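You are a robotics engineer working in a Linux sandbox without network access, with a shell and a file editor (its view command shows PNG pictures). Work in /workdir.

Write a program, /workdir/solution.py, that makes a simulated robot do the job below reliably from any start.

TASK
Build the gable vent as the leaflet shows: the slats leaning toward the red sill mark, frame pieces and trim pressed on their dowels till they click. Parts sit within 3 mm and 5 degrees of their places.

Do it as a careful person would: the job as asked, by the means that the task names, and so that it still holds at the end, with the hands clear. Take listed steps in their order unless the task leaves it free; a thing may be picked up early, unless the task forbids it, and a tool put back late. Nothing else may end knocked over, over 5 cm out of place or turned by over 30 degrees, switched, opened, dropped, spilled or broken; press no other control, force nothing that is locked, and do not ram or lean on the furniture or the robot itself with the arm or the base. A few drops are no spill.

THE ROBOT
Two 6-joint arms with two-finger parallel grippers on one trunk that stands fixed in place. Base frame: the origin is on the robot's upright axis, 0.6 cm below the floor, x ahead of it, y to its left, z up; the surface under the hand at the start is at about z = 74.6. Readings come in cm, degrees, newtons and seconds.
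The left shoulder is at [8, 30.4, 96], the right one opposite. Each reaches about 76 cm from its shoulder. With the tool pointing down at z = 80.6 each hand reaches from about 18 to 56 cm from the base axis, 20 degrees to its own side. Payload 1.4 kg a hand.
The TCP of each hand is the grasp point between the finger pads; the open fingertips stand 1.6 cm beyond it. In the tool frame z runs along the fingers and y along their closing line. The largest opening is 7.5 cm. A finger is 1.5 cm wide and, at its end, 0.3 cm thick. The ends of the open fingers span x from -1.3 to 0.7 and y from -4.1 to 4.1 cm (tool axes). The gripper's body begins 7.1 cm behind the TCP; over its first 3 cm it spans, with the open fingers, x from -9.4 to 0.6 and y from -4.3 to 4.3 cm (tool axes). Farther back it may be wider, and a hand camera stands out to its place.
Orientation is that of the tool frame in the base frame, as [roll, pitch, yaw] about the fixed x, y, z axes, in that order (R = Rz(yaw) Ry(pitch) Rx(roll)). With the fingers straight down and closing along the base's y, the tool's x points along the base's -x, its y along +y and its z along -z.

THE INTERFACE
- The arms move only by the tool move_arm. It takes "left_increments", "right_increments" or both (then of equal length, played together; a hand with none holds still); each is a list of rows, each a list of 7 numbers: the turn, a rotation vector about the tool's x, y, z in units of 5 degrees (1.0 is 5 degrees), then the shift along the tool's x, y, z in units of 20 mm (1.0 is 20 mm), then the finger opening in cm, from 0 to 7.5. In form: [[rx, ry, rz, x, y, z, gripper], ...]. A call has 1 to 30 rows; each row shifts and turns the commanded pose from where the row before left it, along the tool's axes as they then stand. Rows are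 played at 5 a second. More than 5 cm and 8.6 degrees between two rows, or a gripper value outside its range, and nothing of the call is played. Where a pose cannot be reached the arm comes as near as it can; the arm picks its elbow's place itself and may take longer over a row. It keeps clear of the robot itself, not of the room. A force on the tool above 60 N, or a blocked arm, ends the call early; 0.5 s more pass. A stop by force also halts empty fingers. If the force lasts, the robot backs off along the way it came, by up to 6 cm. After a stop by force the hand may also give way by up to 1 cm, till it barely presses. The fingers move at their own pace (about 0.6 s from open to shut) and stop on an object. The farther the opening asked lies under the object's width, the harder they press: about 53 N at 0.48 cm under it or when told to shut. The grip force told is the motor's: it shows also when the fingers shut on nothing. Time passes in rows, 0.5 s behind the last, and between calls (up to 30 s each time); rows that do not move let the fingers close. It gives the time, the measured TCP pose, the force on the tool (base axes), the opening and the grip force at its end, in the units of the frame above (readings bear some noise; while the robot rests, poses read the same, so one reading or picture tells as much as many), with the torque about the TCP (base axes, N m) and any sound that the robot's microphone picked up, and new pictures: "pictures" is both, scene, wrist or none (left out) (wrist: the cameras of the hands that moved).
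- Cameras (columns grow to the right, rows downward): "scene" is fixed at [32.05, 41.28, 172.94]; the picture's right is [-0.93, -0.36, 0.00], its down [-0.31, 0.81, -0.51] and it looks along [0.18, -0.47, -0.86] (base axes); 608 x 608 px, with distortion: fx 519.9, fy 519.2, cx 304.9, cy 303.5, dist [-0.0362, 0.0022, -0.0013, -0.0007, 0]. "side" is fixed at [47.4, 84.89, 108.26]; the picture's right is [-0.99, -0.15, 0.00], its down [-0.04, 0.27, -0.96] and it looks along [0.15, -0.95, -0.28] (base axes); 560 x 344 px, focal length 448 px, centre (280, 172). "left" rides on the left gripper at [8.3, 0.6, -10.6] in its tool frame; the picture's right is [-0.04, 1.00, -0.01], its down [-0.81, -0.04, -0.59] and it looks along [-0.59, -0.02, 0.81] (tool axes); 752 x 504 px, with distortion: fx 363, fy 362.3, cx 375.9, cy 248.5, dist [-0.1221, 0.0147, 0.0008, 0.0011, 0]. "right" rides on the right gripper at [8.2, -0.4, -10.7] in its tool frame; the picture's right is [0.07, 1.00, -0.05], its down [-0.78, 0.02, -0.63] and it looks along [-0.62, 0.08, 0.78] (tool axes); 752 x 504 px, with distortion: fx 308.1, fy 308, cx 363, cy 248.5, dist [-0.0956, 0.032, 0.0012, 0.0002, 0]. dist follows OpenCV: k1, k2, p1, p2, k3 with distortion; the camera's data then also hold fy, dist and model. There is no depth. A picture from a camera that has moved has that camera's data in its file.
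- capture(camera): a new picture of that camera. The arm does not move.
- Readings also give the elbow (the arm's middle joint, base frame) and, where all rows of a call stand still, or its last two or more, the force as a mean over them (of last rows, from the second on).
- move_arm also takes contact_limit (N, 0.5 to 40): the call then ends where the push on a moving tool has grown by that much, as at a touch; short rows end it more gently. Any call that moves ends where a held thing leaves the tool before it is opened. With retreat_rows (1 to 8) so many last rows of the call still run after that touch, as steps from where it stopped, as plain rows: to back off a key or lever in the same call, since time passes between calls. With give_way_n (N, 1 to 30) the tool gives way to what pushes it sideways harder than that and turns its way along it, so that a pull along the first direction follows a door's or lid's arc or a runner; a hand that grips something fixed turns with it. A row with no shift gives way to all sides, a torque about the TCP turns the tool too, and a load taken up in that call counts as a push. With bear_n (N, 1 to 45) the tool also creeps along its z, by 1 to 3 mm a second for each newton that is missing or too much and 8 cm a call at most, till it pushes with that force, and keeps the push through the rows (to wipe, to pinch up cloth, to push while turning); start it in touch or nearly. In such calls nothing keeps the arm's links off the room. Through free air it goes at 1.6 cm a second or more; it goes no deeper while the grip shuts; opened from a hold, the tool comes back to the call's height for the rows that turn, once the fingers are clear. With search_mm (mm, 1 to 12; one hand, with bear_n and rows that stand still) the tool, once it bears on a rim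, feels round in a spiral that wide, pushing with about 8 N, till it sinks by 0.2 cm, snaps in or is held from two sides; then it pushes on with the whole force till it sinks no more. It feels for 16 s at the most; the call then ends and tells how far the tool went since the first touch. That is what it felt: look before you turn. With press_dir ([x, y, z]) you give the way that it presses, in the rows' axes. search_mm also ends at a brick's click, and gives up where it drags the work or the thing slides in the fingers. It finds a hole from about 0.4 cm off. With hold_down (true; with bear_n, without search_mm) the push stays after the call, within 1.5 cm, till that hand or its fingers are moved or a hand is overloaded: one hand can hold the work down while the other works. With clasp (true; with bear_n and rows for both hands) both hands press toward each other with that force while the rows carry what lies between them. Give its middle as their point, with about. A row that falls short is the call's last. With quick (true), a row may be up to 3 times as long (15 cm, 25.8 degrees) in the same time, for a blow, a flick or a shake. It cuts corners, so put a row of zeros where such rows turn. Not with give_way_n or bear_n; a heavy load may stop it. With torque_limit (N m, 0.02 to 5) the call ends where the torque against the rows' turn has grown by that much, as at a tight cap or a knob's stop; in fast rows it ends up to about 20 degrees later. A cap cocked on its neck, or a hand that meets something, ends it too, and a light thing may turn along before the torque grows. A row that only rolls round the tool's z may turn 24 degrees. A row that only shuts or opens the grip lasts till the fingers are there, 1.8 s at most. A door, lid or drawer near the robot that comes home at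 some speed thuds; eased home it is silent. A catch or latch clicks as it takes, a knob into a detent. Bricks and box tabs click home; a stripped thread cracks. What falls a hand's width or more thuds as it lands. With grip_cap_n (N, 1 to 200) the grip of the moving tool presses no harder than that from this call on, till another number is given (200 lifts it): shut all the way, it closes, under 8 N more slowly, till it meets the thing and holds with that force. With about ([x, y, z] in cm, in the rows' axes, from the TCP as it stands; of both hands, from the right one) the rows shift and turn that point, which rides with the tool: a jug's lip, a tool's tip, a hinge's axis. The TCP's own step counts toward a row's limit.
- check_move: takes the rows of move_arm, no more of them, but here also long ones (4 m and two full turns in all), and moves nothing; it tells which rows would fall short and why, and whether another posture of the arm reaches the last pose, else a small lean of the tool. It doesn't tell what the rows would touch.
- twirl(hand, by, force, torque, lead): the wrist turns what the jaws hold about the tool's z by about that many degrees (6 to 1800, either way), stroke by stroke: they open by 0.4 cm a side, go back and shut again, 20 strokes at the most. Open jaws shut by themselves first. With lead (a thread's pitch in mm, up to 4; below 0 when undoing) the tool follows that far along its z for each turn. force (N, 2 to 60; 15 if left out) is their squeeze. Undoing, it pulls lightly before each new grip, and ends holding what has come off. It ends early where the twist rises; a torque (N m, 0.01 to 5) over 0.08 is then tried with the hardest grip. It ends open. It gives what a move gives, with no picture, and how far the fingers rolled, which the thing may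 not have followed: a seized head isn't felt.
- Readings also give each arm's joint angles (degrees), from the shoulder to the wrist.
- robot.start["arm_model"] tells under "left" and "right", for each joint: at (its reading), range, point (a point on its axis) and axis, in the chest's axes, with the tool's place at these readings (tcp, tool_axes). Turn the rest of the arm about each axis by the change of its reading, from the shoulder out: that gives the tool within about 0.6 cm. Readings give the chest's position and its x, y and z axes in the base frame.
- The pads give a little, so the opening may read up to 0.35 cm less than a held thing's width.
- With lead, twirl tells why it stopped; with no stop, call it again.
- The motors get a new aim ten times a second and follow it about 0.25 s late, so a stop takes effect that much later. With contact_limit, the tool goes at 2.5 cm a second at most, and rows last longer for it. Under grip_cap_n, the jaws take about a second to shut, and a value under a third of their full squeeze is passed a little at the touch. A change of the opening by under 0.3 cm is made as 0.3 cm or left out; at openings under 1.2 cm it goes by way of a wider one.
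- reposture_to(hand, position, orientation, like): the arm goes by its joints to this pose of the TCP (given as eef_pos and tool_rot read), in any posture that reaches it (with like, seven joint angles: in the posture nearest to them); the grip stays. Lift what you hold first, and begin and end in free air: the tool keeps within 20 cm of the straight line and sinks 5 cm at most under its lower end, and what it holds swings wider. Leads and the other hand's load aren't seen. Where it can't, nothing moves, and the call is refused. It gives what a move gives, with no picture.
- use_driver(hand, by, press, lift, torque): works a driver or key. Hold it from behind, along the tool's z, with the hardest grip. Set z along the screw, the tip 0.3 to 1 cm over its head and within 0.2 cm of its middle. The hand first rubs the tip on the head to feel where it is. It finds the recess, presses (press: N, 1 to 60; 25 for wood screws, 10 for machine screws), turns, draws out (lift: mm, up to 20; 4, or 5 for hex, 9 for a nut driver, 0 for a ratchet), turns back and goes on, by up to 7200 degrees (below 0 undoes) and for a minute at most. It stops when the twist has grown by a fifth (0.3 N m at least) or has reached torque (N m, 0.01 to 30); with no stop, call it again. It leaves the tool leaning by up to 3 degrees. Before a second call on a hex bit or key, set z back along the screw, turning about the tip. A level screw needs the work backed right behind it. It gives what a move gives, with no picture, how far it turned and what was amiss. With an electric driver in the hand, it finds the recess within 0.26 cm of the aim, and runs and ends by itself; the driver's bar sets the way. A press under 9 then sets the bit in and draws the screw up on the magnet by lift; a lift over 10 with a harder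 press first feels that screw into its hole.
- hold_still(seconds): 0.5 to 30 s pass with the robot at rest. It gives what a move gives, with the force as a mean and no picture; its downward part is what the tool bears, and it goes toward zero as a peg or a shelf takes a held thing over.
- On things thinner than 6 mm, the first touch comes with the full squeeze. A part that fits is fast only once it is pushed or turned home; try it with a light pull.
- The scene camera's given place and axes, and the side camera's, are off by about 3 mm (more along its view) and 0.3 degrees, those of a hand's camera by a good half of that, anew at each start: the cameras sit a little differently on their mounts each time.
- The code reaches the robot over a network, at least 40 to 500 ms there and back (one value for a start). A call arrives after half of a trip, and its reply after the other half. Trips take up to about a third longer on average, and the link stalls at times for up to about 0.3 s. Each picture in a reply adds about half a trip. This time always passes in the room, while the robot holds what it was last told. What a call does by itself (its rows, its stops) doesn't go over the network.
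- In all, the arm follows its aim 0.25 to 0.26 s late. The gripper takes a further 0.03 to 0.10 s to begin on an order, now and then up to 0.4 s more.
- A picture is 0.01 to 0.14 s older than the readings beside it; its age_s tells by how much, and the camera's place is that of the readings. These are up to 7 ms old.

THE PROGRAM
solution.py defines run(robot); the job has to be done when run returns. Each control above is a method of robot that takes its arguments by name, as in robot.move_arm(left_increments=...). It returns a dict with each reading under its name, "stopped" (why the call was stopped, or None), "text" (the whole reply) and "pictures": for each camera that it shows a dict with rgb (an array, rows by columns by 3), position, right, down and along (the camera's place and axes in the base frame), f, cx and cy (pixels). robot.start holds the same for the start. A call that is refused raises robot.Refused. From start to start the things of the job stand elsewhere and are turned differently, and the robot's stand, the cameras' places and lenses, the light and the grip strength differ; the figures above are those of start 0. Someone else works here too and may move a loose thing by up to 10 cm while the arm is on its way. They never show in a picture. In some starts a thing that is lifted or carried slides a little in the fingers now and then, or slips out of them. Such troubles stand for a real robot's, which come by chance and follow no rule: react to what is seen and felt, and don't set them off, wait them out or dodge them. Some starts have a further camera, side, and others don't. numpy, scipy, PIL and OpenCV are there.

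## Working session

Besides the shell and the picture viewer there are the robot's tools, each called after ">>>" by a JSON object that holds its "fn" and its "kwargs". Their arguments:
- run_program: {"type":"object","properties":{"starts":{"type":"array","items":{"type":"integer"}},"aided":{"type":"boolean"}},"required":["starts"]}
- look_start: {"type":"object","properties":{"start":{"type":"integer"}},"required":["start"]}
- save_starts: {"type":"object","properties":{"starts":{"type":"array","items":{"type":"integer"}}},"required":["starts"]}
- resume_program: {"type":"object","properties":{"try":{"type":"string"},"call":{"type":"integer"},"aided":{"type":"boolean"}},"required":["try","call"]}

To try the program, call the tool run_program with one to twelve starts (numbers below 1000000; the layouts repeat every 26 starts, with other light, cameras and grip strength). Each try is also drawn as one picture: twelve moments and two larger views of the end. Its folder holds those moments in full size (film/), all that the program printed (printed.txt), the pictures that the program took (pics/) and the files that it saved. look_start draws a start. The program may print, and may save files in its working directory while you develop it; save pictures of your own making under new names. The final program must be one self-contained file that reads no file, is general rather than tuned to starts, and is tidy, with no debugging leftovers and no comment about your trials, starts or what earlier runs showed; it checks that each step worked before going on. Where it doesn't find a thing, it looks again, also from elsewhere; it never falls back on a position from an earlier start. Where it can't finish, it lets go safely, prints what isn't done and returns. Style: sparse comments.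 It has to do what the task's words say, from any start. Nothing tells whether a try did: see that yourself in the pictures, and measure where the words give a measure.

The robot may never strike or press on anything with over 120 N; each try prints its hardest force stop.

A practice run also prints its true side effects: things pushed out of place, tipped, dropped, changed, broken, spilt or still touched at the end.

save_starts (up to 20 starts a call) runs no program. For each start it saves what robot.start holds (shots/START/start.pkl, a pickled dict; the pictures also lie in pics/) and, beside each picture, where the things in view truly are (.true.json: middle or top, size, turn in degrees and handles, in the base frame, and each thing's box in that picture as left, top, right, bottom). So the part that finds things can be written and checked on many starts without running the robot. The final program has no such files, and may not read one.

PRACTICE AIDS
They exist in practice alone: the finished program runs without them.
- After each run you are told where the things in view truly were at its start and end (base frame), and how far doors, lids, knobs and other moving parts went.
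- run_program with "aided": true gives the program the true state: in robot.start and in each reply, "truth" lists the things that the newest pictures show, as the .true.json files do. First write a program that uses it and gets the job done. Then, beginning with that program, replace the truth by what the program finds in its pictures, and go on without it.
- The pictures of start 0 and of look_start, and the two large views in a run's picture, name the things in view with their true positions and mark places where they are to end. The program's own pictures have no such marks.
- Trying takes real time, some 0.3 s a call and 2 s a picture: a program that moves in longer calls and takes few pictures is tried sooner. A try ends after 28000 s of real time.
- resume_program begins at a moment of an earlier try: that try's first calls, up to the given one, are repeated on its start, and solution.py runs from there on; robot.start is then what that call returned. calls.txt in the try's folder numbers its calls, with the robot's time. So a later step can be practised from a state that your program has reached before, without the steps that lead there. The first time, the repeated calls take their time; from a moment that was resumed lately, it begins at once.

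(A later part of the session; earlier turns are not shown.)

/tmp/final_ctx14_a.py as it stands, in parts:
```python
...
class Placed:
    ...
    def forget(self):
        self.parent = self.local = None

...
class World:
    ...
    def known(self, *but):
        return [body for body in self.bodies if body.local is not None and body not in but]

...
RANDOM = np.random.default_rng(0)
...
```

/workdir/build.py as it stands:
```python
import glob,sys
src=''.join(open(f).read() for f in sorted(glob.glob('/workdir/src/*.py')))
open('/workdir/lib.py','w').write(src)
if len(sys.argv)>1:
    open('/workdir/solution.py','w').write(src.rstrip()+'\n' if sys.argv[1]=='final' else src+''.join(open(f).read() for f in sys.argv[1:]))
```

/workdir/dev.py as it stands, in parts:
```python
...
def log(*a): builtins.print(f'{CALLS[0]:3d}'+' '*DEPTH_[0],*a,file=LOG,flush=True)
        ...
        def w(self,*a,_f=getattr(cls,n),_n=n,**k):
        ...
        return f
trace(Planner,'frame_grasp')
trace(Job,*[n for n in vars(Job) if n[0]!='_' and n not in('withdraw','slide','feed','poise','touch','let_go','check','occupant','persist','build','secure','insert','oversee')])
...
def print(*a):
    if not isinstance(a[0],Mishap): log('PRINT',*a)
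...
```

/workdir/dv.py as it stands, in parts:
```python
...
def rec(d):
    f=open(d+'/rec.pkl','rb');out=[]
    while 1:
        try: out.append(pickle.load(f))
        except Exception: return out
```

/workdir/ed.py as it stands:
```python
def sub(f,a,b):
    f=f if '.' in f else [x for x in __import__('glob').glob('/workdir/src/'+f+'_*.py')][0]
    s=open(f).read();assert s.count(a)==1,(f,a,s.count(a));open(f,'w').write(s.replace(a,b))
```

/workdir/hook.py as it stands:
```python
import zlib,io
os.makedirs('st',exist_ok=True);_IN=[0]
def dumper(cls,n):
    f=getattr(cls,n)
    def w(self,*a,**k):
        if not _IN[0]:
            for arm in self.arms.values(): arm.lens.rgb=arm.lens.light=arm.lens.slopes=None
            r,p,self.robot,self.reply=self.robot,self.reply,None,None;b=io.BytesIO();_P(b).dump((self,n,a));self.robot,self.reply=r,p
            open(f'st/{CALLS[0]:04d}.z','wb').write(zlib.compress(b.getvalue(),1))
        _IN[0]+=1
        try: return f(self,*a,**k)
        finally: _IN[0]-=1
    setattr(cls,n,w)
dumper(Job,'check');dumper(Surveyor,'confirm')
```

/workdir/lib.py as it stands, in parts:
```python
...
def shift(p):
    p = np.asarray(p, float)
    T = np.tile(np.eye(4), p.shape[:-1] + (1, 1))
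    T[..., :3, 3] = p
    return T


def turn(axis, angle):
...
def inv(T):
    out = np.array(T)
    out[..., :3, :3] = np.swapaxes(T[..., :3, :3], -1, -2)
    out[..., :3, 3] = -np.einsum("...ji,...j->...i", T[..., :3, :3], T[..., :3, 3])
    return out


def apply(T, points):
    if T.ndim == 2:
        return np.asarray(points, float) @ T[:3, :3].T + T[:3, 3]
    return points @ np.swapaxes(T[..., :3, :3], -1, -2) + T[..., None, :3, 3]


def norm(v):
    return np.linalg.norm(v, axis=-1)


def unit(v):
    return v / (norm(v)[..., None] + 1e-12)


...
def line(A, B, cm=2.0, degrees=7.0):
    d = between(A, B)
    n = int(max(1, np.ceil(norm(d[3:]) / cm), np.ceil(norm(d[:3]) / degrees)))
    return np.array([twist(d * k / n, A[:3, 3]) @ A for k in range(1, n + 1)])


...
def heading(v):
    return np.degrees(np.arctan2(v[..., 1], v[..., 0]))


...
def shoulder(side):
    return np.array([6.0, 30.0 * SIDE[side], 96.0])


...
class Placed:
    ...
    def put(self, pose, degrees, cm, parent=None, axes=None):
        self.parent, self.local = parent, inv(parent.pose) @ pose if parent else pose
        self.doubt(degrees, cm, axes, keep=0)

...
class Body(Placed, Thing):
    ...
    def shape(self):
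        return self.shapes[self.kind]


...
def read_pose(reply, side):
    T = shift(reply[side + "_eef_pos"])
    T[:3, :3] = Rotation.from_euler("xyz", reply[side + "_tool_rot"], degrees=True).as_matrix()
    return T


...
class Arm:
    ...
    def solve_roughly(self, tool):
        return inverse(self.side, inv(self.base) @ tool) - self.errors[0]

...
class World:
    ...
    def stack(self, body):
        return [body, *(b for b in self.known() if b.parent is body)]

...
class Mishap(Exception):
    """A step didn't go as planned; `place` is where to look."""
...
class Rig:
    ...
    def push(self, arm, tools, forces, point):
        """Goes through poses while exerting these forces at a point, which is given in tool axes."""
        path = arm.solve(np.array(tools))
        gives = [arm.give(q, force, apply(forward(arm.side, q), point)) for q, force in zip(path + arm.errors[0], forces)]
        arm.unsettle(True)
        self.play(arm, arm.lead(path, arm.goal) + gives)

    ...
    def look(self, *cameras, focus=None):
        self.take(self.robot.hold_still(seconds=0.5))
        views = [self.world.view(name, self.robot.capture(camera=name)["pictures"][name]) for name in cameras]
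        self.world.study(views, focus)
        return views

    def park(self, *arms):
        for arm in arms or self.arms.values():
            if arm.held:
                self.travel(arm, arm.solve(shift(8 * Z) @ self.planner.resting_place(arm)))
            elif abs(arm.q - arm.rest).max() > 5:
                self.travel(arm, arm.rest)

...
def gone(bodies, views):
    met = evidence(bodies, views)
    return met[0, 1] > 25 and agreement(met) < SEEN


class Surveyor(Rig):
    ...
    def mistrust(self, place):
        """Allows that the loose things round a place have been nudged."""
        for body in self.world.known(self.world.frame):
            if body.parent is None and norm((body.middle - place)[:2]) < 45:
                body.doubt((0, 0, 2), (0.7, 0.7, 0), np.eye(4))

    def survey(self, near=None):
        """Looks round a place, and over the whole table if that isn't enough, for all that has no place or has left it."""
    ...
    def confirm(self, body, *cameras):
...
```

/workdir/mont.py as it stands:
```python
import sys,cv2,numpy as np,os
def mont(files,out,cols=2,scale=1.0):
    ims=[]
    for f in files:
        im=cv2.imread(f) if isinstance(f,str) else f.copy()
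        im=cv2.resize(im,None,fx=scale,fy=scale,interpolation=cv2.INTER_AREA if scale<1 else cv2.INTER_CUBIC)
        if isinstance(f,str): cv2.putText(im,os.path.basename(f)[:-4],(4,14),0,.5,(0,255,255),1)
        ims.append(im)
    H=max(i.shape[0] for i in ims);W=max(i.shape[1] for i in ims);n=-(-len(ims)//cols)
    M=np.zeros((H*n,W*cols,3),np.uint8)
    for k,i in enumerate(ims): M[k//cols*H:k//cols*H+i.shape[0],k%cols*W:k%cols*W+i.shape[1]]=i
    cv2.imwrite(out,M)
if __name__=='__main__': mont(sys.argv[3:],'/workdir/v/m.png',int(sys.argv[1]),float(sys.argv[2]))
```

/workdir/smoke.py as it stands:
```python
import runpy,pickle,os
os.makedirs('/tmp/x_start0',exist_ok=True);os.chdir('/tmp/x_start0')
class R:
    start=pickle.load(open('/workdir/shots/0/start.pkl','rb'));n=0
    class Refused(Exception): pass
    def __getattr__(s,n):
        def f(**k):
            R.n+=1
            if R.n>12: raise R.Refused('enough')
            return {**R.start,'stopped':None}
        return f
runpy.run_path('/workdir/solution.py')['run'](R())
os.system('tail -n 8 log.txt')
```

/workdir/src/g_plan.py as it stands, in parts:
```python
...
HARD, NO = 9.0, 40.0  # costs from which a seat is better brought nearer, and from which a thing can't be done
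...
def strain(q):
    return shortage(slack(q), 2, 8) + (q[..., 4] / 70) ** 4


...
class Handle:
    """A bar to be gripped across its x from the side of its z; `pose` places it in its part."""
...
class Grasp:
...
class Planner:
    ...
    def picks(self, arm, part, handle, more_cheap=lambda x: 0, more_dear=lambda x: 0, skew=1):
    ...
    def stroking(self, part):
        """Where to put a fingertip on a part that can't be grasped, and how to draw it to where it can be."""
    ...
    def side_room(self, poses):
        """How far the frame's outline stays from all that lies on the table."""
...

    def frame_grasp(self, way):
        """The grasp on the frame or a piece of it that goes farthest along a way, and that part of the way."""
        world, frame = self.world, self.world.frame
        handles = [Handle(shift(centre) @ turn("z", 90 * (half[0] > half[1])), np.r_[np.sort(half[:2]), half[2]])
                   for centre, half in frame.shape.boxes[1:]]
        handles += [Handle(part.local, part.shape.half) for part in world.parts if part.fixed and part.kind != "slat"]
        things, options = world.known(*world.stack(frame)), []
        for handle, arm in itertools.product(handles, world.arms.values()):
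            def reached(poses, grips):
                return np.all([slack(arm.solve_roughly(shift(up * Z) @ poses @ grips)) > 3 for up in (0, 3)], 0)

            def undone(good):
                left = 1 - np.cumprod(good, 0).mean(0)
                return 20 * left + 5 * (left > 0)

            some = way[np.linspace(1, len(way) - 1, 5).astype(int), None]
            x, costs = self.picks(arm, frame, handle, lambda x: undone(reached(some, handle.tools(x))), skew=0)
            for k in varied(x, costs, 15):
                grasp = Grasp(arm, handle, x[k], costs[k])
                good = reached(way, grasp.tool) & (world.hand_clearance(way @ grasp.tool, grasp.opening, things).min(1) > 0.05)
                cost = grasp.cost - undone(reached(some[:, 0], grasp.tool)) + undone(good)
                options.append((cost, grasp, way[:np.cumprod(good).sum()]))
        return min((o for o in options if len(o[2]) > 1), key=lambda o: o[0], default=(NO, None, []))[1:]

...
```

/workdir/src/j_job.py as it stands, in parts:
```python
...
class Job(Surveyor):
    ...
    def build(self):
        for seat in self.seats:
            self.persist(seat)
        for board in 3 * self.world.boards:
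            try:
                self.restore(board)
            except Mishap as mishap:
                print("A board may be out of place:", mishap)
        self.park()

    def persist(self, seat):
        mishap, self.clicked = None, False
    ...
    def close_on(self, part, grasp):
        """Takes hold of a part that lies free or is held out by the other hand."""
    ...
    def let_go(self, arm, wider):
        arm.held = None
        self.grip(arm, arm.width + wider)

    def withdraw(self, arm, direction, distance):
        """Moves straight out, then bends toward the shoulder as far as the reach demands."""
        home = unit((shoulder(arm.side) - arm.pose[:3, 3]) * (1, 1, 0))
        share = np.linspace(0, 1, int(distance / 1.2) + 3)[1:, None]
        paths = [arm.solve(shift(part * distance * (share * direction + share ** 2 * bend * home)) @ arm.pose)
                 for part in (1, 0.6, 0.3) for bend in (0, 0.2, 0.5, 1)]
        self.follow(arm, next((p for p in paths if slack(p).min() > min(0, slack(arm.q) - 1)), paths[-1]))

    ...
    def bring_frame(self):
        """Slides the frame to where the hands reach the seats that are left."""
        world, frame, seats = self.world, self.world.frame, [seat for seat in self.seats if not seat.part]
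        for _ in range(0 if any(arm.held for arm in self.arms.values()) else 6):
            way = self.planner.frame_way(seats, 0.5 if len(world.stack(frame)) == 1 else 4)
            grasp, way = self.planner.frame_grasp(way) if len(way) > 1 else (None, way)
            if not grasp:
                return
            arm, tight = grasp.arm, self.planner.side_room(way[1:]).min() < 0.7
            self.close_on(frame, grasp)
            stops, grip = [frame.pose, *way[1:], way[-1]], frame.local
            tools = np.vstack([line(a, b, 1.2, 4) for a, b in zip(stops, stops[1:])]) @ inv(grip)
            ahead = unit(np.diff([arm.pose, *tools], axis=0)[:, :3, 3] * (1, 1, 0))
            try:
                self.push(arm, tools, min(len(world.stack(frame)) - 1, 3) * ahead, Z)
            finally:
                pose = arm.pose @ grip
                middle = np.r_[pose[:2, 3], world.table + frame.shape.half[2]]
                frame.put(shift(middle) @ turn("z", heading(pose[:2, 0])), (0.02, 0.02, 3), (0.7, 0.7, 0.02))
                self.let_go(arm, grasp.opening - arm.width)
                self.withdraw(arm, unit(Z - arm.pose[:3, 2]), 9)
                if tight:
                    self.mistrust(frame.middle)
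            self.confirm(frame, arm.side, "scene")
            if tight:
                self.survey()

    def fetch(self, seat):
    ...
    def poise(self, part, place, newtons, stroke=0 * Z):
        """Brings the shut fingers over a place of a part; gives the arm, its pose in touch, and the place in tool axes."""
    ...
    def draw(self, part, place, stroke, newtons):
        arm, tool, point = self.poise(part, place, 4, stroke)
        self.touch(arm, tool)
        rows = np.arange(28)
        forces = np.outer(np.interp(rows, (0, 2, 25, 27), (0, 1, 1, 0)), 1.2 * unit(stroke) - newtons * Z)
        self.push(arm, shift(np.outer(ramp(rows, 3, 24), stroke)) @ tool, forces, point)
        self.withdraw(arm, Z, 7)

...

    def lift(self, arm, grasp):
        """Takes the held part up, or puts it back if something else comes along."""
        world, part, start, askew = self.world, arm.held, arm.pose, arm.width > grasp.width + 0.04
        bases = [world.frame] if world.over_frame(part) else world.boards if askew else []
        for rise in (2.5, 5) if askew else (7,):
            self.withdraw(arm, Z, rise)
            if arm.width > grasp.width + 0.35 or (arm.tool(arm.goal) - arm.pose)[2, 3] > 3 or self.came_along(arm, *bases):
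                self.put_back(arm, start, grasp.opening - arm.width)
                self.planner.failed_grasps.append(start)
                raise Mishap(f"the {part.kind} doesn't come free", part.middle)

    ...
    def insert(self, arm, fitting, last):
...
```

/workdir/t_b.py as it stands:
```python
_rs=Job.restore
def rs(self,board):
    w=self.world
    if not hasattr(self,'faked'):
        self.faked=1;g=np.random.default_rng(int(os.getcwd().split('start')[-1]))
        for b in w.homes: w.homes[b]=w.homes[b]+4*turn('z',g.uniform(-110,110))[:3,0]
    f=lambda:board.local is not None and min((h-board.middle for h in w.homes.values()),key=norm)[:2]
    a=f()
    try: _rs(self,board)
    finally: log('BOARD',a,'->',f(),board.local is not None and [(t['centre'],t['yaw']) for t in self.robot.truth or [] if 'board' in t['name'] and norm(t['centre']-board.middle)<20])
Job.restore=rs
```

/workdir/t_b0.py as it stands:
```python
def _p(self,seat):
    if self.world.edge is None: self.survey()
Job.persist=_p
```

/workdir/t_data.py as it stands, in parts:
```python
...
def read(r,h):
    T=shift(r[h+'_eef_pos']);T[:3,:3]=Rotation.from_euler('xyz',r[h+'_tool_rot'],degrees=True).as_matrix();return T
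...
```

```bash
cd /workdir && for d in $(ls -d runs/* | tail -2); do echo $d; grep -v " see \|restore\|take_stock" $d/log.txt | cut -c1-170 | head -24; done
```

```text
runs/051_start547
  0 survey 
 54  draw board@[ 51 -33  74]   
 54   MISHAP no way to press the board
 54 BOARD [-0.86 -3.91] -> [-0.86 -3.91] [([50.5, -33.2, 76.3], -98.0)]
 54 PRINT A board may be out of place: no way to press the board
 56  draw board@[46 33 74]   
 56   MISHAP no way to press the board
 56 BOARD [3.64 1.66] -> [3.64 1.66] [([46.6, 32.3, 76.3], -73.0)]
 56 PRINT A board may be out of place: no way to press the board
 58  draw board@[ 51 -33  74]   
 58   MISHAP no way to press the board
 58 BOARD [-0.86 -3.91] -> [-0.86 -3.91] [([50.5, -33.2, 76.3], -98.0)]
 58 PRINT A board may be out of place: no way to press the board
 60  draw board@[46 33 74]   
 60   MISHAP no way to press the board
 60 BOARD [3.64 1.66] -> [3.64 1.66] [([46.6, 32.3, 76.3], -73.0)]
 60 PRINT A board may be out of place: no way to press the board
 62  draw board@[ 51 -33  74]   
 62   MISHAP no way to press the board
 62 BOARD [-0.86 -3.91] -> [-0.85 -3.91] [([50.5, -33.2, 76.3], -98.0)]
 62 PRINT A board may be out of place: no way to press the board
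 64  draw board@[46 33 74]   
 64   MISHAP no way to press the board
 64 BOARD [3.64 1.66] -> [3.64 1.66] [([46.6, 32.3, 76.3], -73.0)]
runs/051_start554
  0 survey 
 42  draw board@[ 42 -38  75]   
 42   MISHAP no way to press the board
 42 BOARD [-1.23  3.81] -> [-1.23  3.81] [([42.0, -38.0, 77.2], -90.0)]
 42 PRINT A board may be out of place: no way to press the board
 44  draw board@[50 25 75]   
 51   settle 0.05/0.12 in 3
 53  survey 
 70 BOARD [ 3.85 -1.08] -> [ 3.8  -1.06] [([49.7, 25.3, 77.2], -87.0)]
 72  draw board@[ 42 -38  75]   
 72   MISHAP no way to press the board
 72 BOARD [-1.23  3.8 ] -> [-1.23  3.8 ] [([42.0, -38.0, 77.2], -90.0)]
 72 PRINT A board may be out of place: no way to press the board
 74  draw board@[50 25 75]   
 79   settle 0.12/0.12 in 1
 81  survey 
 98 BOARD [ 3.8  -1.06] -> [ 3.81 -1.07] [([49.7, 25.3, 77.2], -87.0)]
100  draw board@[ 42 -38  75]   
100   MISHAP no way to press the board
100 BOARD [-1.23  3.81] -> [-1.23  3.81] [([42.0, -38.0, 77.2], -90.0)]
100 PRINT A board may be out of place: no way to press the board
102  draw board@[50 25 75]   
108   settle 0.11/0.12 in 2
110  survey 
```

```bash
cd /workdir && python3 build.py >/dev/null; cat sd.py | head -20; python3 - <<'E'
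from dv import *
for c,n,k,r in rec('runs/051_start554'):
    if 47<=c<=53 or 79<=c<=81: print(c,n,list(k)[:1],len(list(k.values())[0]) if n=='move_arm' else '',r.get('left_eef_pos'),r.get('left_tool_rot'),r.get('left_contact_force'),r.get('left_width'))
E
ls runs/051_start554/st runs/051_start547/st; grep -A3 " 44  draw" runs/051_start554/log.txt
```

```text
from ck import *
import zlib,io
def st(run,s,c):
    f=max(x for x in glob.glob(f'runs/{run}_start{s}/st/*.z') if int(x[-6:-2])<=c)
    job,n,a=U(io.BytesIO(zlib.decompress(open(f,'rb').read()))).load();job.planner=lib.Planner(job.world);return job
def why(job):
    w=job.world;arm=[a for a in job.arms.values() if a.held][0];seat=[s for s in job.seats if not s.part][0];p=arm.held;g=inv(p.local)
    c,flip,h=job.planner.seating(arm,seat);T=w.seat_pose(seat)@flip@g;th=w.known(p)
    gaps=w.hand_clearance(T[None],2*p.shape.half[0]+.7,th)[0]
    print(f'cost {c:.1f} reach',job.planner.seatings(arm,p,seat,g[None])[0],'tip',apply(g,[0,0,TIP]),'tilt',np.degrees(np.arccos(-g[2,2])).round(1),[(n,round(x,2)) for n,x in zip(['bounds']+[t.kind for t in th],gaps.tolist()) if x<1.5],'q',arm.solve(T))
47 capture ['camera']  None None None None
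48 move_arm ['left_increments'] 4 [32.67, 24.45, 77.26] [-162.6, 19.0, -174.2] [0.7, 0.1, 3.3] 0.0
49 move_arm ['left_increments'] 2 [32.56, 24.5, 76.88] [-162.8, 19.2, -174.4] [0.3, 1.9, -2.0] 0.0
50 move_arm ['left_increments'] 2 [32.58, 24.49, 76.91] [-162.4, 19.2, -174.6] [-4.9, 0.0, 0.5] 0.0
51 move_arm ['left_increments'] 2 [32.66, 24.48, 76.91] [-162.8, 19.0, -174.3] [-2.9, 0.2, -1.8] 0.0
52 move_arm ['left_increments'] 29 [33.08, 24.56, 76.99] [-162.0, 9.0, -174.1] [-10.9, 2.2, 17.8] 0.0
53 move_arm ['left_increments'] 9 [33.36, 24.57, 84.06] [-161.9, 9.1, -174.0] [0.3, -0.2, -2.9] 0.0
79 move_arm ['left_increments'] 2 [32.74, 24.32, 77.0] [-160.8, 20.5, -175.0] [0.8, 0.5, 2.8] 0.0
80 move_arm ['left_increments'] 29 [33.23, 24.29, 76.96] [-159.8, 11.0, -174.6] [-11.5, 2.9, 17.3] 0.0
81 move_arm ['left_increments'] 9 [33.44, 24.24, 83.96] [-159.6, 11.2, -174.6] [-0.1, -0.1, -4.4] 0.0
runs/051_start547/st:

runs/051_start554/st:
0045.z
0075.z
0103.z
 44  draw board@[50 25 75]   
 47   see l lo57/112 fr70/181 BO66/169 [ 0.   -0.    0.   -0.01  0.   -0.  ]
 51   settle 0.05/0.12 in 3
 53  survey 
```

```bash
cd /workdir && cp /tmp/src_ctx14_a/g_plan.py /tmp/src_ctx14_a/j_job.py src/ && grep -n "def frame_grasp" -A32 src/g_plan.py | cut -d- -f2-; cat > /tmp/e.py <<'E'
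import sys; sys.path.insert(0,'/workdir')
from ed import sub
sub('j','''            self.persist(seat)
        self.park()
''','''            self.persist(seat)
        self.park()
        for board in 3 * list(self.world.homes):
            try:
                self.restore(board)
            except Mishap as mishap:
                print("A board may be out of place:", mishap)
                self.park()
''')
sub('j','''            arm, tight = grasp.arm, self.planner.side_room(way[1:]).min() < 0.7
            self.close_on(frame, grasp)
            stops, grip = [frame.pose, *way[1:], way[-1]], frame.local
            tools = np.vstack([line(a, b, 1.2, 4) for a, b in zip(stops, stops[1:])]) @ inv(grip)
            ahead = unit(np.diff([arm.pose, *tools], axis=0)[:, :3, 3] * (1, 1, 0))
            try:
                self.push(arm, tools, min(len(world.stack(frame)) - 1, 3) * ahead, Z)
            finally:
                pose = arm.pose @ grip
                middle = np.r_[pose[:2, 3], world.table + frame.shape.half[2]]
                frame.put(shift(middle) @ turn("z", heading(pose[:2, 0])), (0.02, 0.02, 3), (0.7, 0.7, 0.02))
                self.let_go(arm, grasp.opening - arm.width)
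                self.withdraw(arm, unit(Z - arm.pose[:3, 2]), 9)
                if tight:
                    self.mistrust(frame.middle)
            self.confirm(frame, arm.side, "scene")
            if tight:
                self.survey()
''','''            tight = self.planner.side_room(way[1:]).min() < 0.7
            self.drag(frame, grasp, way[1:], min(len(world.stack(frame)) - 1, 3))
            if tight:
                self.mistrust(frame.middle)
            self.confirm(frame, grasp.arm.side, "scene")
            if tight:
                self.survey()

    def restore(self, board):
        """Slides a board back if it has come along with a part."""
        if board.local is None or gone([board], self.look("scene")):
            self.survey(self.world.homes[board])
        if board.local is None:
            raise Mishap("it is nowhere to be seen")
        move = min((home - board.middle for home in self.world.homes.values()), key=norm) * (1, 1, 0)
        if 3 < norm(move) < 25:
            grasp, pose = self.planner.sign_grasp(board, move)
            if grasp.cost >= NO:
                raise Mishap("no grasp on its sign")
            self.drag(board, grasp, [pose], 1)
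            self.survey(board.middle)

    def drag(self, base, grasp, way, newtons):
        arm = grasp.arm
        self.close_on(base, grasp)
        stops, grip = [base.pose, *way, way[-1]], base.local
        tools = np.vstack([line(a, b, 1.2, 4) for a, b in zip(stops, stops[1:])]) @ inv(grip)
        ahead = unit(np.diff([arm.pose, *tools], axis=0)[:, :3, 3] * (1, 1, 0))
        try:
            self.push(arm, tools, newtons * ahead, Z)
        finally:
            pose = arm.pose @ grip
            middle = np.r_[pose[:2, 3], self.world.table + base.shape.half[2]]
            base.put(shift(middle) @ turn("z", heading(pose[:2, 0])), (0.02, 0.02, 3), (0.7, 0.7, 0.02))
            self.let_go(arm, grasp.opening - arm.width)
            self.withdraw(arm, unit(Z - arm.pose[:3, 2]), 9)
''')
sub('g','''    def frame_grasp(''','''    def sign_grasp(self, board, move):
        """A grasp on a board's sign, and the board's pose after as much of the move as is in reach."""
        centre, half = board.shape.boxes[1]
        handle = Handle(shift(centre) @ turn("z", 90), half[[1, 0, 2]])
        arm = min(self.world.arms.values(), key=lambda a: norm(shoulder(a.side) - board.middle))
        for pose in shift(np.outer((1, 0.7, 0.4), move)) @ board.pose:
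            x, costs = self.picks(arm, board, handle, lambda x: strain(arm.solve_roughly(pose @ handle.tools(x))), skew=0)
            if costs[0] < NO / 2:
                break
        return Grasp(arm, handle, x[0], costs[0]), pose

    def frame_grasp(''')
E
python3 - < /tmp/e.py; sed -i "s/trace(Planner,'frame_grasp')/trace(Planner,'frame_grasp','sign_grasp')/" dev.py; python3 build.py dev.py hook.py t_b.py t_b0.py && python3 smoke.py | tail -1
```

```text
428:    def frame_grasp(self, way):
        """The grasp on the frame or a piece of it that goes farthest along a way, and that part of the way."""
        world, frame = self.world, self.world.frame
        handles = [Handle(shift(centre) @ turn("z", 90 * (half[0] > half[1])), np.r_[np.sort(half[:2]), half[2]])
                   for centre, half in frame.shape.boxes[1:]]
        handles += [Handle(part.local, part.shape.half) for part in world.parts if part.fixed and part.kind != "slat"]
        things, options = world.known(*world.stack(frame)), []
        for handle, arm in itertools.product(handles, world.arms.values()):
            def reached(poses, grips):
                return np.all([slack(arm.solve_roughly(shift(up * Z) @ poses @ grips)) > 3 for up in (0, 3)], 0)

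            def undone(good):
                left = 1 - np.cumprod(good, 0).mean(0)
                return 20 * left + 5 * (left > 0)

            some = way[np.linspace(1, len(way) - 1, 5).astype(int), None]
            x, costs = self.picks(arm, frame, handle, lambda x: undone(reached(some, handle.tools(x))), skew=0)
            for k in varied(x, costs, 15):
                grasp = Grasp(arm, handle, x[k], costs[k])
                good = reached(way, grasp.tool) & (world.hand_clearance(way @ grasp.tool, grasp.opening, things).min(1) > 0.05)
                cost = grasp.cost - undone(reached(some[:, 0], grasp.tool)) + undone(good)
                options.append((cost, grasp, way[:np.cumprod(good).sum()]))
        return min((o for o in options if len(o[2]) > 1), key=lambda o: o[0], default=(NO, None, []))[1:]

    def path_gaps(self, arm, q, width):
        """Along postures: the least gap to the surroundings, and to the other arm."""
        world, other = self.world, self.world.other(arm)
        things = [body for body in world.known() if body is not arm.held and (not arm.held or body.parent is not arm.held)]
        balls, others = rough_arm(arm, q, width), rough_arm(other, other.q, other.width)
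        gaps, between_arms = world.clearance(balls, ROUGH_RADII, things).min(1), ball_gap(balls, others)
        if arm.held:
            poses = arm.tool(q) @ arm.held.local
            gaps = np.minimum(gaps, world.clearance(apply(poses, arm.held.shape.hull), 0, things).min(1))
 12 END 1s 1cpu MB 146
```

>>> {"fn": "run_program", "kwargs": {"starts": [547,554], "aided": true}}

```text
start 547: the program ran to its end; ended at 150 s after 64 calls; force stops 0; side effects: none; picture: runs/052_start547/film.png
truly, at the start (base frame, cm): screened back frame middle [56.8, 0.7, 75.0], turned -88.0 degrees; cedar slat middle [38.3, -25.8, 77.4], turned 82.0 degrees; cedar slat middle [41.7, -27.2, 77.4], turned 82.0 degrees; cedar slat middle [45.3, -27.7, 77.4], turned 82.0 degrees; cedar slat middle [48.9, -28.3, 77.4], turned 82.0 degrees; cedar slat middle [51.2, -28.5, 77.4], turned 82.0 degrees; left jamb middle [43.3, 27.5, 77.7], turned 96.0 degrees; right jamb middle [41.7, 19.3, 77.7], turned 107.0 degrees; frame rail middle [57.5, -30.7, 77.7], turned 93.0 degrees; frame rail middle [67.0, -26.5, 75.8], turned 37.0 degrees; long trim middle [48.8, 42.8, 75.6], turned -74.0 degrees; long trim middle [45.0, 34.5, 75.6], turned 99.0 degrees; short trim middle [40.4, -42.6, 75.6], turned -157.0 degrees; short trim middle [67.8, -38.3, 75.2], turned 72.0 degrees; jamb board middle [46.6, 32.3, 76.3], turned -73.0 degrees; slat board middle [50.5, -33.2, 76.3], turned -98.0 degrees
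truly, at the end (base frame, cm): screened back frame middle [56.8, 0.7, 75.0], turned -88.0 degrees; cedar slat middle [38.3, -25.8, 77.4], turned 82.0 degrees; cedar slat middle [41.7, -27.2, 77.4], turned 82.0 degrees; cedar slat middle [45.3, -27.7, 77.4], turned 82.0 degrees; cedar slat middle [48.9, -28.3, 77.4], turned 82.0 degrees; cedar slat middle [51.2, -28.5, 77.4], turned 82.0 degrees; left jamb middle [43.3, 27.5, 77.7], turned 96.0 degrees; right jamb middle [41.7, 19.3, 77.7], turned 107.0 degrees; frame rail middle [57.5, -30.7, 77.7], turned 93.0 degrees; frame rail middle [67.0, -26.5, 75.8], turned 37.0 degrees; long trim middle [48.8, 42.8, 75.6], turned -74.0 degrees; long trim middle [45.0, 34.5, 75.6], turned 99.0 degrees; short trim middle [40.4, -42.6, 75.6], turned -157.0 degrees; short trim middle [67.8, -38.3, 75.2], turned 72.0 degrees; jamb board middle [46.6, 32.3, 76.3], turned -73.0 degrees; slat board middle [50.5, -33.2, 76.3], turned -98.0 degrees

start 554: the program ran to its end; ended at 136 s after 52 calls; force stops 0; side effects: none; picture: runs/052_start554/film.png
truly, at the start (base frame, cm): screened back frame middle [58.8, -9.8, 75.8], turned -97.0 degrees; cedar slat middle [28.3, -33.1, 78.2], turned 90.0 degrees; cedar slat middle [32.1, -33.1, 78.2], turned 90.0 degrees; cedar slat middle [35.9, -33.2, 78.2], turned 90.0 degrees; cedar slat middle [39.6, -33.2, 78.2], turned 90.0 degrees; cedar slat middle [43.4, -33.2, 78.2], turned 90.0 degrees; left jamb middle [48.7, 15.3, 78.6], turned -82.0 degrees; right jamb middle [48.4, 23.0, 78.6], turned -85.0 degrees; frame rail middle [59.3, -33.4, 77.7], turned 90.0 degrees; frame rail middle [51.2, -32.6, 76.6], turned 59.0 degrees; long trim middle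 [48.6, 36.0, 76.4], turned 93.0 degrees; long trim middle [48.2, 29.4, 76.4], turned -86.0 degrees; short trim middle [35.2, -51.2, 76.4], turned 29.0 degrees; short trim middle [46.3, -48.3, 76.4], turned -96.0 degrees; jamb board middle [49.7, 25.3, 77.2], turned -87.0 degrees; slat board middle [42.0, -38.0, 77.2], turned -90.0 degrees
truly, at the end (base frame, cm): screened back frame middle [58.8, -9.8, 75.8], turned -97.0 degrees; cedar slat middle [28.3, -33.1, 78.2], turned 90.0 degrees; cedar slat middle [32.1, -33.1, 78.2], turned 90.0 degrees; cedar slat middle [35.9, -33.2, 78.2], turned 90.0 degrees; cedar slat middle [39.6, -33.2, 78.2], turned 90.0 degrees; cedar slat middle [43.4, -33.2, 78.2], turned 90.0 degrees; left jamb middle [48.7, 15.3, 78.6], turned -82.0 degrees; right jamb middle [48.4, 23.0, 78.6], turned -85.0 degrees; frame rail middle [59.3, -33.4, 77.7], turned 90.0 degrees; frame rail middle [51.2, -32.6, 76.6], turned 59.0 degrees; long trim middle [48.6, 36.0, 76.4], turned 93.0 degrees; long trim middle [48.2, 29.4, 76.4], turned -86.0 degrees; short trim middle [35.2, -51.2, 76.4], turned 29.0 degrees; short trim middle [46.3, -48.3, 76.4], turned -96.0 degrees; slat board middle [42.0, -38.0, 77.2], turned -90.0 degrees
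```

```bash
cd /workdir && for d in $(ls -d runs/* | tail -2); do echo $d; grep "sign_g\|MISH\|BOARD\|!!\|CRASH\|Stop" $d/log.txt | cut -c1-150 | head -14; done
```

```text
runs/052_start547
 54  sign_grasp board@[ 51 -33  74]  -> G(r c107.7 [-0.2  1.5  5.1  2.1  1.3  0.   0. ])  2.8s
 54  MISHAP no grasp on its sign
 54 BOARD [-0.86 -3.91] -> [-0.86 -3.91] [([50.5, -33.2, 76.3], -98.0)]
 56  sign_grasp board@[46 33 74]  -> G(l c95.7 [  0.2  -2.9 -22.6   2.9   1.    0.    0. ])  2.9s
 56  MISHAP no grasp on its sign
 56 BOARD [3.64 1.66] -> [3.64 1.66] [([46.6, 32.3, 76.3], -73.0)]
 58  sign_grasp board@[ 51 -33  74]  -> G(r c107.7 [-0.   1.3  4.8  2.1  1.3  0.   0. ])  2.5s
 58  MISHAP no grasp on its sign
 58 BOARD [-0.86 -3.91] -> [-0.86 -3.91] [([50.5, -33.2, 76.3], -98.0)]
 60  sign_grasp board@[46 33 74]  -> G(l c95.7 [  0.   -2.9 -22.5   2.9   1.    0.    0. ])  2.7s
 60  MISHAP no grasp on its sign
 60 BOARD [3.64 1.66] -> [3.64 1.66] [([46.6, 32.3, 76.3], -73.0)]
 62  sign_grasp board@[ 51 -33  74]  -> G(r c107.6 [-0.2  1.5  5.8  2.2  1.3  0.   0. ])  2.4s
 62  MISHAP no grasp on its sign
runs/052_start554
 42  sign_grasp board@[ 42 -38  75]  -> G(r c55.4 [  0.1  -2.5 -16.    1.7   0.4   0.    0. ])  3.2s
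 42  MISHAP no grasp on its sign
 42 BOARD [-1.23  3.81] -> [-1.23  3.8 ] [([42.0, -38.0, 77.2], -90.0)]
 44  sign_grasp board@[50 25 75]  -> G(l c108.3 [  0.6  -3.7 -20.5   3.1   0.9   0.    0. ])  3.0s
 44  MISHAP no grasp on its sign
 44 BOARD [ 3.85 -1.08] -> [ 3.85 -1.08] []
 46  sign_grasp board@[ 42 -38  75]  -> G(r c55.4 [  0.8  -1.5 -14.4   1.8   0.4   0.    0. ])  3.3s
 46  MISHAP no grasp on its sign
 46 BOARD [-1.23  3.8 ] -> [-1.23  3.8 ] [([42.0, -38.0, 77.2], -90.0)]
 48  sign_grasp board@[50 25 75]  -> G(l c108.3 [  0.9  -3.7 -20.3   3.    1.    0.    0. ])  2.8s
 48  MISHAP no grasp on its sign
 48 BOARD [ 3.85 -1.08] -> [ 3.85 -1.08] []
 50  sign_grasp board@[ 42 -38  75]  -> G(r c55.3 [  0.2  -1.8 -15.    1.7   0.4   0.    0. ])  3.1s
 50  MISHAP no grasp on its sign
```

```bash
cd /workdir && cp /tmp/src_ctx14_a/g_plan.py /tmp/src_ctx14_a/j_job.py src/ && cat > /tmp/e.py <<'E'
import sys; sys.path.insert(0,'/workdir')
from ed import sub
sub('j','''            self.persist(seat)
        self.park()
''','''            self.persist(seat)
        self.park()
        for board in list(self.world.homes):
            try:
                self.restore(board)
            except Mishap as mishap:
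                print("Not done: putting a board back;", mishap)
                self.park()
''')
sub('j','self.draw(parts[0])','self.draw(parts[0], *self.planner.stroking(parts[0]), 4, 0.3)')
sub('j','''    def draw(self, part):
        place, stroke = self.planner.stroking(part)
        arm, tool, point = self.poise(part, place, 4, stroke)
''','''    def draw(self, part, place, stroke, newtons, friction):
        arm, tool, point = self.poise(part, place, newtons, stroke)
''')
sub('j','(0, 4, 4, 0)), 0.3 * unit(stroke) - Z)','(0, newtons, newtons, 0)), friction * unit(stroke) - Z)')
sub('j','''    def lift(self, arm, grasp):''','''    def restore(self, board):
        """Slides a board back if it has come along with a part."""
        for attempt in range(5):
            if attempt or board.local is None or gone([board], self.look("scene")):
                self.survey(self.world.homes[board])
            if board.local is None:
                raise Mishap("it is nowhere to be seen")
            way = min((home - board.middle for home in self.world.homes.values()), key=norm) * (1, 1, 0)
            if norm(way) < 3:
                return
            if attempt < 4:
                self.draw(board, board.shape.half * (0, 0.45, 1), unit(way) * min(norm(way), 6), 8, 0.5)
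        raise Mishap("it doesn't slide")

    def lift(self, arm, grasp):''')
E
python3 - < /tmp/e.py; cat > t_b1.py <<'E'
@guarded
def run(robot):
    job,=restore(robot,'/workdir/runs/046_start313/ck_682.pkl');w=job.world;job.planner=Planner(w)
    w.homes={b:b.middle for b in w.boards};job.seats=[s for s in job.seats if s.part];job.persist=lambda s:0
    job.build();log('END')
E
python3 build.py dev.py t_b.py t_b1.py; sed -n 680,684p runs/046_start313/calls.txt
```

```text
680 1228.1 s hold_still
681 1228.3 s capture
682 1228.6 s capture
683 1237.3 s move_arm
684 1238.5 s hold_still
```

>>> {"fn": "resume_program", "kwargs": {"try": "046_start313", "call": 682, "aided": true}}

```text
start 313: the program ran to its end; ended at 1357 s after 55 calls; force stops 0; side effects: none; picture: runs/053_start313/film.png
truly, at the start (base frame, cm): screened back frame middle [56.8, 0.7, 75.0], turned -88.0 degrees; cedar slat middle [38.3, -25.8, 77.4], turned 82.0 degrees; cedar slat middle [41.7, -27.2, 77.4], turned 82.0 degrees; cedar slat middle [45.3, -27.7, 77.4], turned 82.0 degrees; cedar slat middle [48.9, -28.3, 77.4], turned 82.0 degrees; cedar slat middle [51.2, -28.5, 77.4], turned 82.0 degrees; left jamb middle [43.3, 27.5, 77.7], turned 96.0 degrees; right jamb middle [41.7, 19.3, 77.7], turned 107.0 degrees; frame rail middle [57.5, -30.7, 77.7], turned 93.0 degrees; frame rail middle [67.0, -26.5, 75.8], turned 37.0 degrees; long trim middle [48.8, 42.8, 75.6], turned -74.0 degrees; long trim middle [45.0, 34.5, 75.6], turned 99.0 degrees; short trim middle [40.4, -42.6, 75.6], turned -157.0 degrees; short trim middle [67.8, -38.3, 75.2], turned 72.0 degrees; jamb board middle [46.6, 32.3, 76.3], turned -73.0 degrees; slat board middle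 [50.5, -33.2, 76.3], turned -98.0 degrees
truly, at the end (base frame, cm): screened back frame middle [41.7, -2.2, 75.0], turned -6.0 degrees; cedar slat middle [42.7, 6.0, 77.4], turned -6.0 degrees; cedar slat middle [42.1, 1.9, 77.4], turned -6.0 degrees; cedar slat middle [41.8, -2.2, 77.4], turned -6.0 degrees; cedar slat middle [41.4, -6.3, 77.4], turned 174.0 degrees; cedar slat middle [40.8, -10.4, 77.4], turned 174.0 degrees; left jamb middle [33.5, -1.3, 78.0], turned -6.0 degrees; right jamb middle [49.9, -3.1, 78.0], turned -6.0 degrees; frame rail middle [43.0, 9.7, 78.0], turned 174.0 degrees; frame rail middle [40.4, -14.2, 78.0], turned 174.0 degrees; long trim middle [50.2, -3.2, 80.7], turned 174.0 degrees; long trim middle [33.2, -1.3, 80.7], turned -6.0 degrees; short trim middle [43.0, 9.7, 80.7], turned 173.0 degrees; short trim middle [69.0, -38.6, 74.7], turned 81.0 degrees; jamb board middle [47.6, 32.8, 76.3], turned -73.0 degrees
```

```bash
cd /workdir; d=$(ls -d runs/* | tail -1); echo $d; grep "draw\|MISH\|BOARD\|!!\|CRASH\|Stop\|END" -A0 $d/log.txt | cut -c1-170 | head -24
```

```text
runs/053_start313
  3  draw board@[46 32 74]    0.50
--
 27 BOARD [3.5  1.94] -> [2.48 1.49] [([47.6, 32.8, 76.3], -73.0)]
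--
 29  draw board@[ 51 -33  74]    0.50
--
 55 BOARD [ 3.96 -0.55] -> [ 2.1  -0.29] [([52.4, -33.4, 76.3], -99.0)]
 55 END
```

```bash
cd /workdir && python3 build.py >/dev/null; python3 - <<'E'
from dv import *
R=rec('runs/053_start313')
for (c0,n0,k0,r0),(c,n,k,r) in zip(R,R[1:]):
    if n=='move_arm' and len(list(k.values())[0])==29:
        s=list(k)[0].split('_')[0]
        if r[s+'_width']<1:
            for x in (r0,r): print(c,s,apply(read_pose(x,s),[0,0,1.6]),x[s+'_tool_rot'],x[s+'_contact_force'])
E
```

```text
9 left [53.85 34.1  75.19] [-179.3, 15.5, -178.0] [-1.2, 0.1, 0.6]
9 left [57.2  35.38 75.02] [-177.8, 15.3, -177.6] [2.4, 0.3, 1.4]
35 right [ 58.17 -34.27  75.46] [-179.5, 22.6, 178.4] [0.2, 0.0, 1.7]
35 right [ 61.44 -34.81  75.27] [-179.5, 21.3, 178.2] [-9.8, 1.4, 1.6]
```

```bash
cd /workdir && sed -i 's/unit(way) \* min(norm(way), 6), 8, 0.5)/unit(way) * min(norm(way) + 1, 6), 13, 0.6)/' src/j_job.py && grep -n "13, 0.6" src/j_job.py && sed -i 's/+4\*turn/+4.5*turn/' t_b.py && python3 build.py dev.py t_b.py t_b1.py
```

```text
235:                self.draw(board, board.shape.half * (0, 0.45, 1), unit(way) * min(norm(way) + 1, 6), 13, 0.6)
```

>>> {"fn": "resume_program", "kwargs": {"try": "046_start313", "call": 682, "aided": true}}

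```text
start 313: the program ran to its end; ended at 1358 s after 56 calls; force stops 0; side effects: none; picture: runs/054_start313/film.png
truly, at the start (base frame, cm): screened back frame middle [56.8, 0.7, 75.0], turned -88.0 degrees; cedar slat middle [38.3, -25.8, 77.4], turned 82.0 degrees; cedar slat middle [41.7, -27.2, 77.4], turned 82.0 degrees; cedar slat middle [45.3, -27.7, 77.4], turned 82.0 degrees; cedar slat middle [48.9, -28.3, 77.4], turned 82.0 degrees; cedar slat middle [51.2, -28.5, 77.4], turned 82.0 degrees; left jamb middle [43.3, 27.5, 77.7], turned 96.0 degrees; right jamb middle [41.7, 19.3, 77.7], turned 107.0 degrees; frame rail middle [57.5, -30.7, 77.7], turned 93.0 degrees; frame rail middle [67.0, -26.5, 75.8], turned 37.0 degrees; long trim middle [48.8, 42.8, 75.6], turned -74.0 degrees; long trim middle [45.0, 34.5, 75.6], turned 99.0 degrees; short trim middle [40.4, -42.6, 75.6], turned -157.0 degrees; short trim middle [67.8, -38.3, 75.2], turned 72.0 degrees; jamb board middle [46.6, 32.3, 76.3], turned -73.0 degrees; slat board middle [50.5, -33.2, 76.3], turned -98.0 degrees
truly, at the end (base frame, cm): screened back frame middle [41.7, -2.2, 75.0], turned -6.0 degrees; cedar slat middle [42.7, 6.0, 77.4], turned -6.0 degrees; cedar slat middle [42.1, 1.9, 77.4], turned -6.0 degrees; cedar slat middle [41.8, -2.2, 77.4], turned -6.0 degrees; cedar slat middle [41.4, -6.3, 77.4], turned 174.0 degrees; cedar slat middle [40.8, -10.4, 77.4], turned 174.0 degrees; left jamb middle [33.5, -1.3, 78.0], turned -6.0 degrees; right jamb middle [49.9, -3.1, 78.0], turned -6.0 degrees; frame rail middle [43.0, 9.7, 78.0], turned 174.0 degrees; frame rail middle [40.4, -14.2, 78.0], turned 174.0 degrees; long trim middle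 [50.2, -3.2, 80.7], turned 174.0 degrees; long trim middle [33.2, -1.3, 80.7], turned -6.0 degrees; short trim middle [43.0, 9.7, 80.7], turned 173.0 degrees; short trim middle [71.6, -39.0, 74.7], turned 81.0 degrees; jamb board middle [49.7, 33.9, 76.3], turned -73.0 degrees
```

```bash
cd /workdir; d=$(ls -d runs/* | tail -1); echo $d; grep "draw\|MISH\|BOARD\|!!\|CRASH\|Stop\|END" $d/log.txt | cut -c1-170 | head -24
```

```text
runs/054_start313
  3  draw board@[46 32 74]    0.60
 28 BOARD [3.94 2.18] -> [2.51 1.07] [([49.7, 33.9, 76.3], -73.0)]
 30  draw board@[ 51 -33  74]    0.60
 56 BOARD [ 4.46 -0.61] -> [ 0.05 -0.03] [([54.9, -33.7, 76.3], -99.0)]
 56 END
```

```bash
cd /workdir && cat > /tmp/e.py <<'E'
import sys; sys.path.insert(0,'/workdir')
from ed import sub
s=open('/workdir/src/j_job.py').read()
old=s[s.index('    def restore(self, board):'):s.index('    def lift(self, arm, grasp):')]
sub('j',old,'''    def restore(self, home):
        """Slides a board back to where it lay if it has come along with a part."""
        def nearest():
            return min(self.world.boards, key=lambda b: 25 if b.local is None else norm(b.middle - home))

        views, board = self.look("scene"), nearest()
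        if not (self.planner.strokes or board.local is None or gone([board], views) or norm(board.middle - home) > 1):
            return
        for _ in range(4):
            board.forget()
            self.survey(home)
            board = nearest()
            if board.local is None or norm(board.middle - home) > 25:
                raise Mishap("it is nowhere to be seen")
            way = (home - board.middle) * (1, 1, 0)
            if norm(way) < 3:
                return
            self.draw(board, board.shape.half * (0, 0.45, 1), unit(way) * min(norm(way) + 1, 7), 13, 0.6)
        raise Mishap("it doesn't slide")

''')
sub('j','''        for board in list(self.world.homes):
            try:
                self.restore(board)''','''        for home in list(self.world.homes.values()):
            try:
                self.restore(home)''')
E
python3 - < /tmp/e.py; cat > t_b.py <<'E'
# dev: really shift both boards 5-6 cm after the build, then let restore bring them back
_rs=Job.restore
def rs(self,home):
    w=self.world
    def tb(): return [(t['centre'][:2],t['yaw']) for t in self.robot.truth or [] if 'board' in t['name'] and norm(t['centre']-home)<25]
    b=min(w.known(w.frame,*w.parts),key=lambda b:norm(b.middle-home));log('BOARD before',(b.middle-home)[:2],self.planner.strokes)
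    a=RANDOM.uniform(90,190)*np.sign(home[1])
    try: self.draw(b,b.shape.half*(0,.45,1),7*turn('z',a)[:3,0],13,.6);self.survey(home)
    except Mishap: self.park()
    log('BOARD shifted',round(a),b.local is not None and (b.middle-home)[:2],tb(),home[:2])
    try: _rs(self,home)
    finally: log('BOARD after',b.local is not None and (b.middle-home)[:2],tb())
Job.restore=rs
E
python3 build.py dev.py hook.py t_b.py && python3 smoke.py | tail -1; diff -r /tmp/src_ctx14_a src | grep -c '^[<>]'; cp /tmp/final_ctx14_a.py final_049.txt
```

```text
 12 END 1s 1cpu MB 150
39
```

>>> {"fn": "run_program", "kwargs": {"starts": [547,573,549,551,561,562], "aided": true}}

```text
start 547: the simulator could not run this start; take another

start 573: the simulator could not run this start; take another

start 549: the simulator could not run this start; take another

start 551: the simulator could not run this start; take another

start 561: the simulator could not run this start; take another

start 562: the simulator could not run this start; take another
```

```bash
cd /workdir; for d in $(ls -d runs/* | tail -6); do echo $d; grep "draw\|MISH\|BOARD\|CRASH\|PRINT" $d/log.txt | cut -c1-130 | tail -22; done
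```

```text
runs/055_start547
runs/055_start549
runs/055_start551
runs/055_start561
runs/055_start562
runs/055_start573
```

```bash
cd /workdir && ls -la runs/055_start547; for d in runs/055_*; do tail -2 $d/log.txt | cut -c1-150; cat $d/printed.txt 2>/dev/null | tail -3; done; free -m; df -h /workdir | tail -1; ps aux --sort=-rss | head -5 | cut -c1-150
```

```text
total 16212
drwxr-xr-x   6 agent agent     4096 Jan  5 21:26 .
drwxr-xr-x 226 agent agent    12288 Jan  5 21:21 ..
drwxr-xr-x   2 agent agent     4096 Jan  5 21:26 .link
-rw-r--r--   1 agent agent 16216572 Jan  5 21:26 ck_52.pkl
-rw-r--r--   1 agent agent     3057 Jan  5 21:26 log.txt
drwxr-xr-x   2 agent agent     4096 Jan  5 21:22 ov
drwxr-xr-x   2 agent agent     4096 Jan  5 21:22 pics
-rw-r--r--   1 agent agent        0 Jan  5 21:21 printed.txt
-rw-r--r--   1 agent agent   197159 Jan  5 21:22 rec.pkl
-rw-r--r--   1 agent agent   143113 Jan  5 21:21 solution.py
drwxr-xr-x   2 agent agent     4096 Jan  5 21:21 st
 52  frame_grasp  -> G(r c11.5 [ 0.7 -2.1 31.7  0.4  1.1  0.   0. ])  11.2s
 52  close_on frame@[57  1 75] G(r c11.5 [ 0.7 -2.1 31.7  0.4  1.1  0.   0. ])
 40  frame_grasp  -> G(r c5.2 [ 0.7  0.2 -0.2  0.5  1.3  0.   0. ])  11.1s
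 40  close_on frame@[ 52 -11  75] G(r c5.2 [ 0.7  0.2 -0.2  0.5  1.3  0.   0. ])
 40  frame_grasp  -> G(r c5.3 [ 0.1 -0.2 -0.   0.6  1.2  0.   0. ])  11.5s
 40  close_on frame@[60 -7 75] G(r c5.3 [ 0.1 -0.2 -0.   0.6  1.2  0.   0. ])
 40  frame_grasp  -> G(r c5.5 [ 0.9  0.2 -7.9  0.5  1.2  0.   0. ])  12.1s
 40  close_on frame@[61 -9 75] G(r c5.5 [ 0.9  0.2 -7.9  0.5  1.2  0.   0. ])
 40  frame_grasp  -> G(r c4.9 [ 0.2 -0.2 -0.2  0.6  1.2  0.   0. ])  10.9s
 40  close_on frame@[ 51 -13  74] G(r c4.9 [ 0.2 -0.2 -0.2  0.6  1.2  0.   0. ])
 41   see r bo68/141 fr86/132 
 41   see r bo68/128 fr79/101 
               total        used        free      shared  buff/cache   available
Mem:            3983         395        3433          13         443        3587
Swap:              0           0           0
/dev/vda        252G   22G   60G  27% /
USER       PID %CPU %MEM    VSZ   RSS TTY      STAT START   TIME COMMAND
root         1  1.0  0.3  64960 12976 ?        S<Ll 20:18   0:42 /process_api --firecracker-init --addr 0.0.0.0:2024 --max-ws-buffer-size 32768 --bloc
agent     7259  0.0  0.1   5764  4680 ?        Ss   20:31   0:00 bash /dev/fd/3
agent     8536  0.0  0.1   7112  4200 ?        R    21:28   0:00 ps aux --sort=-rss
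```

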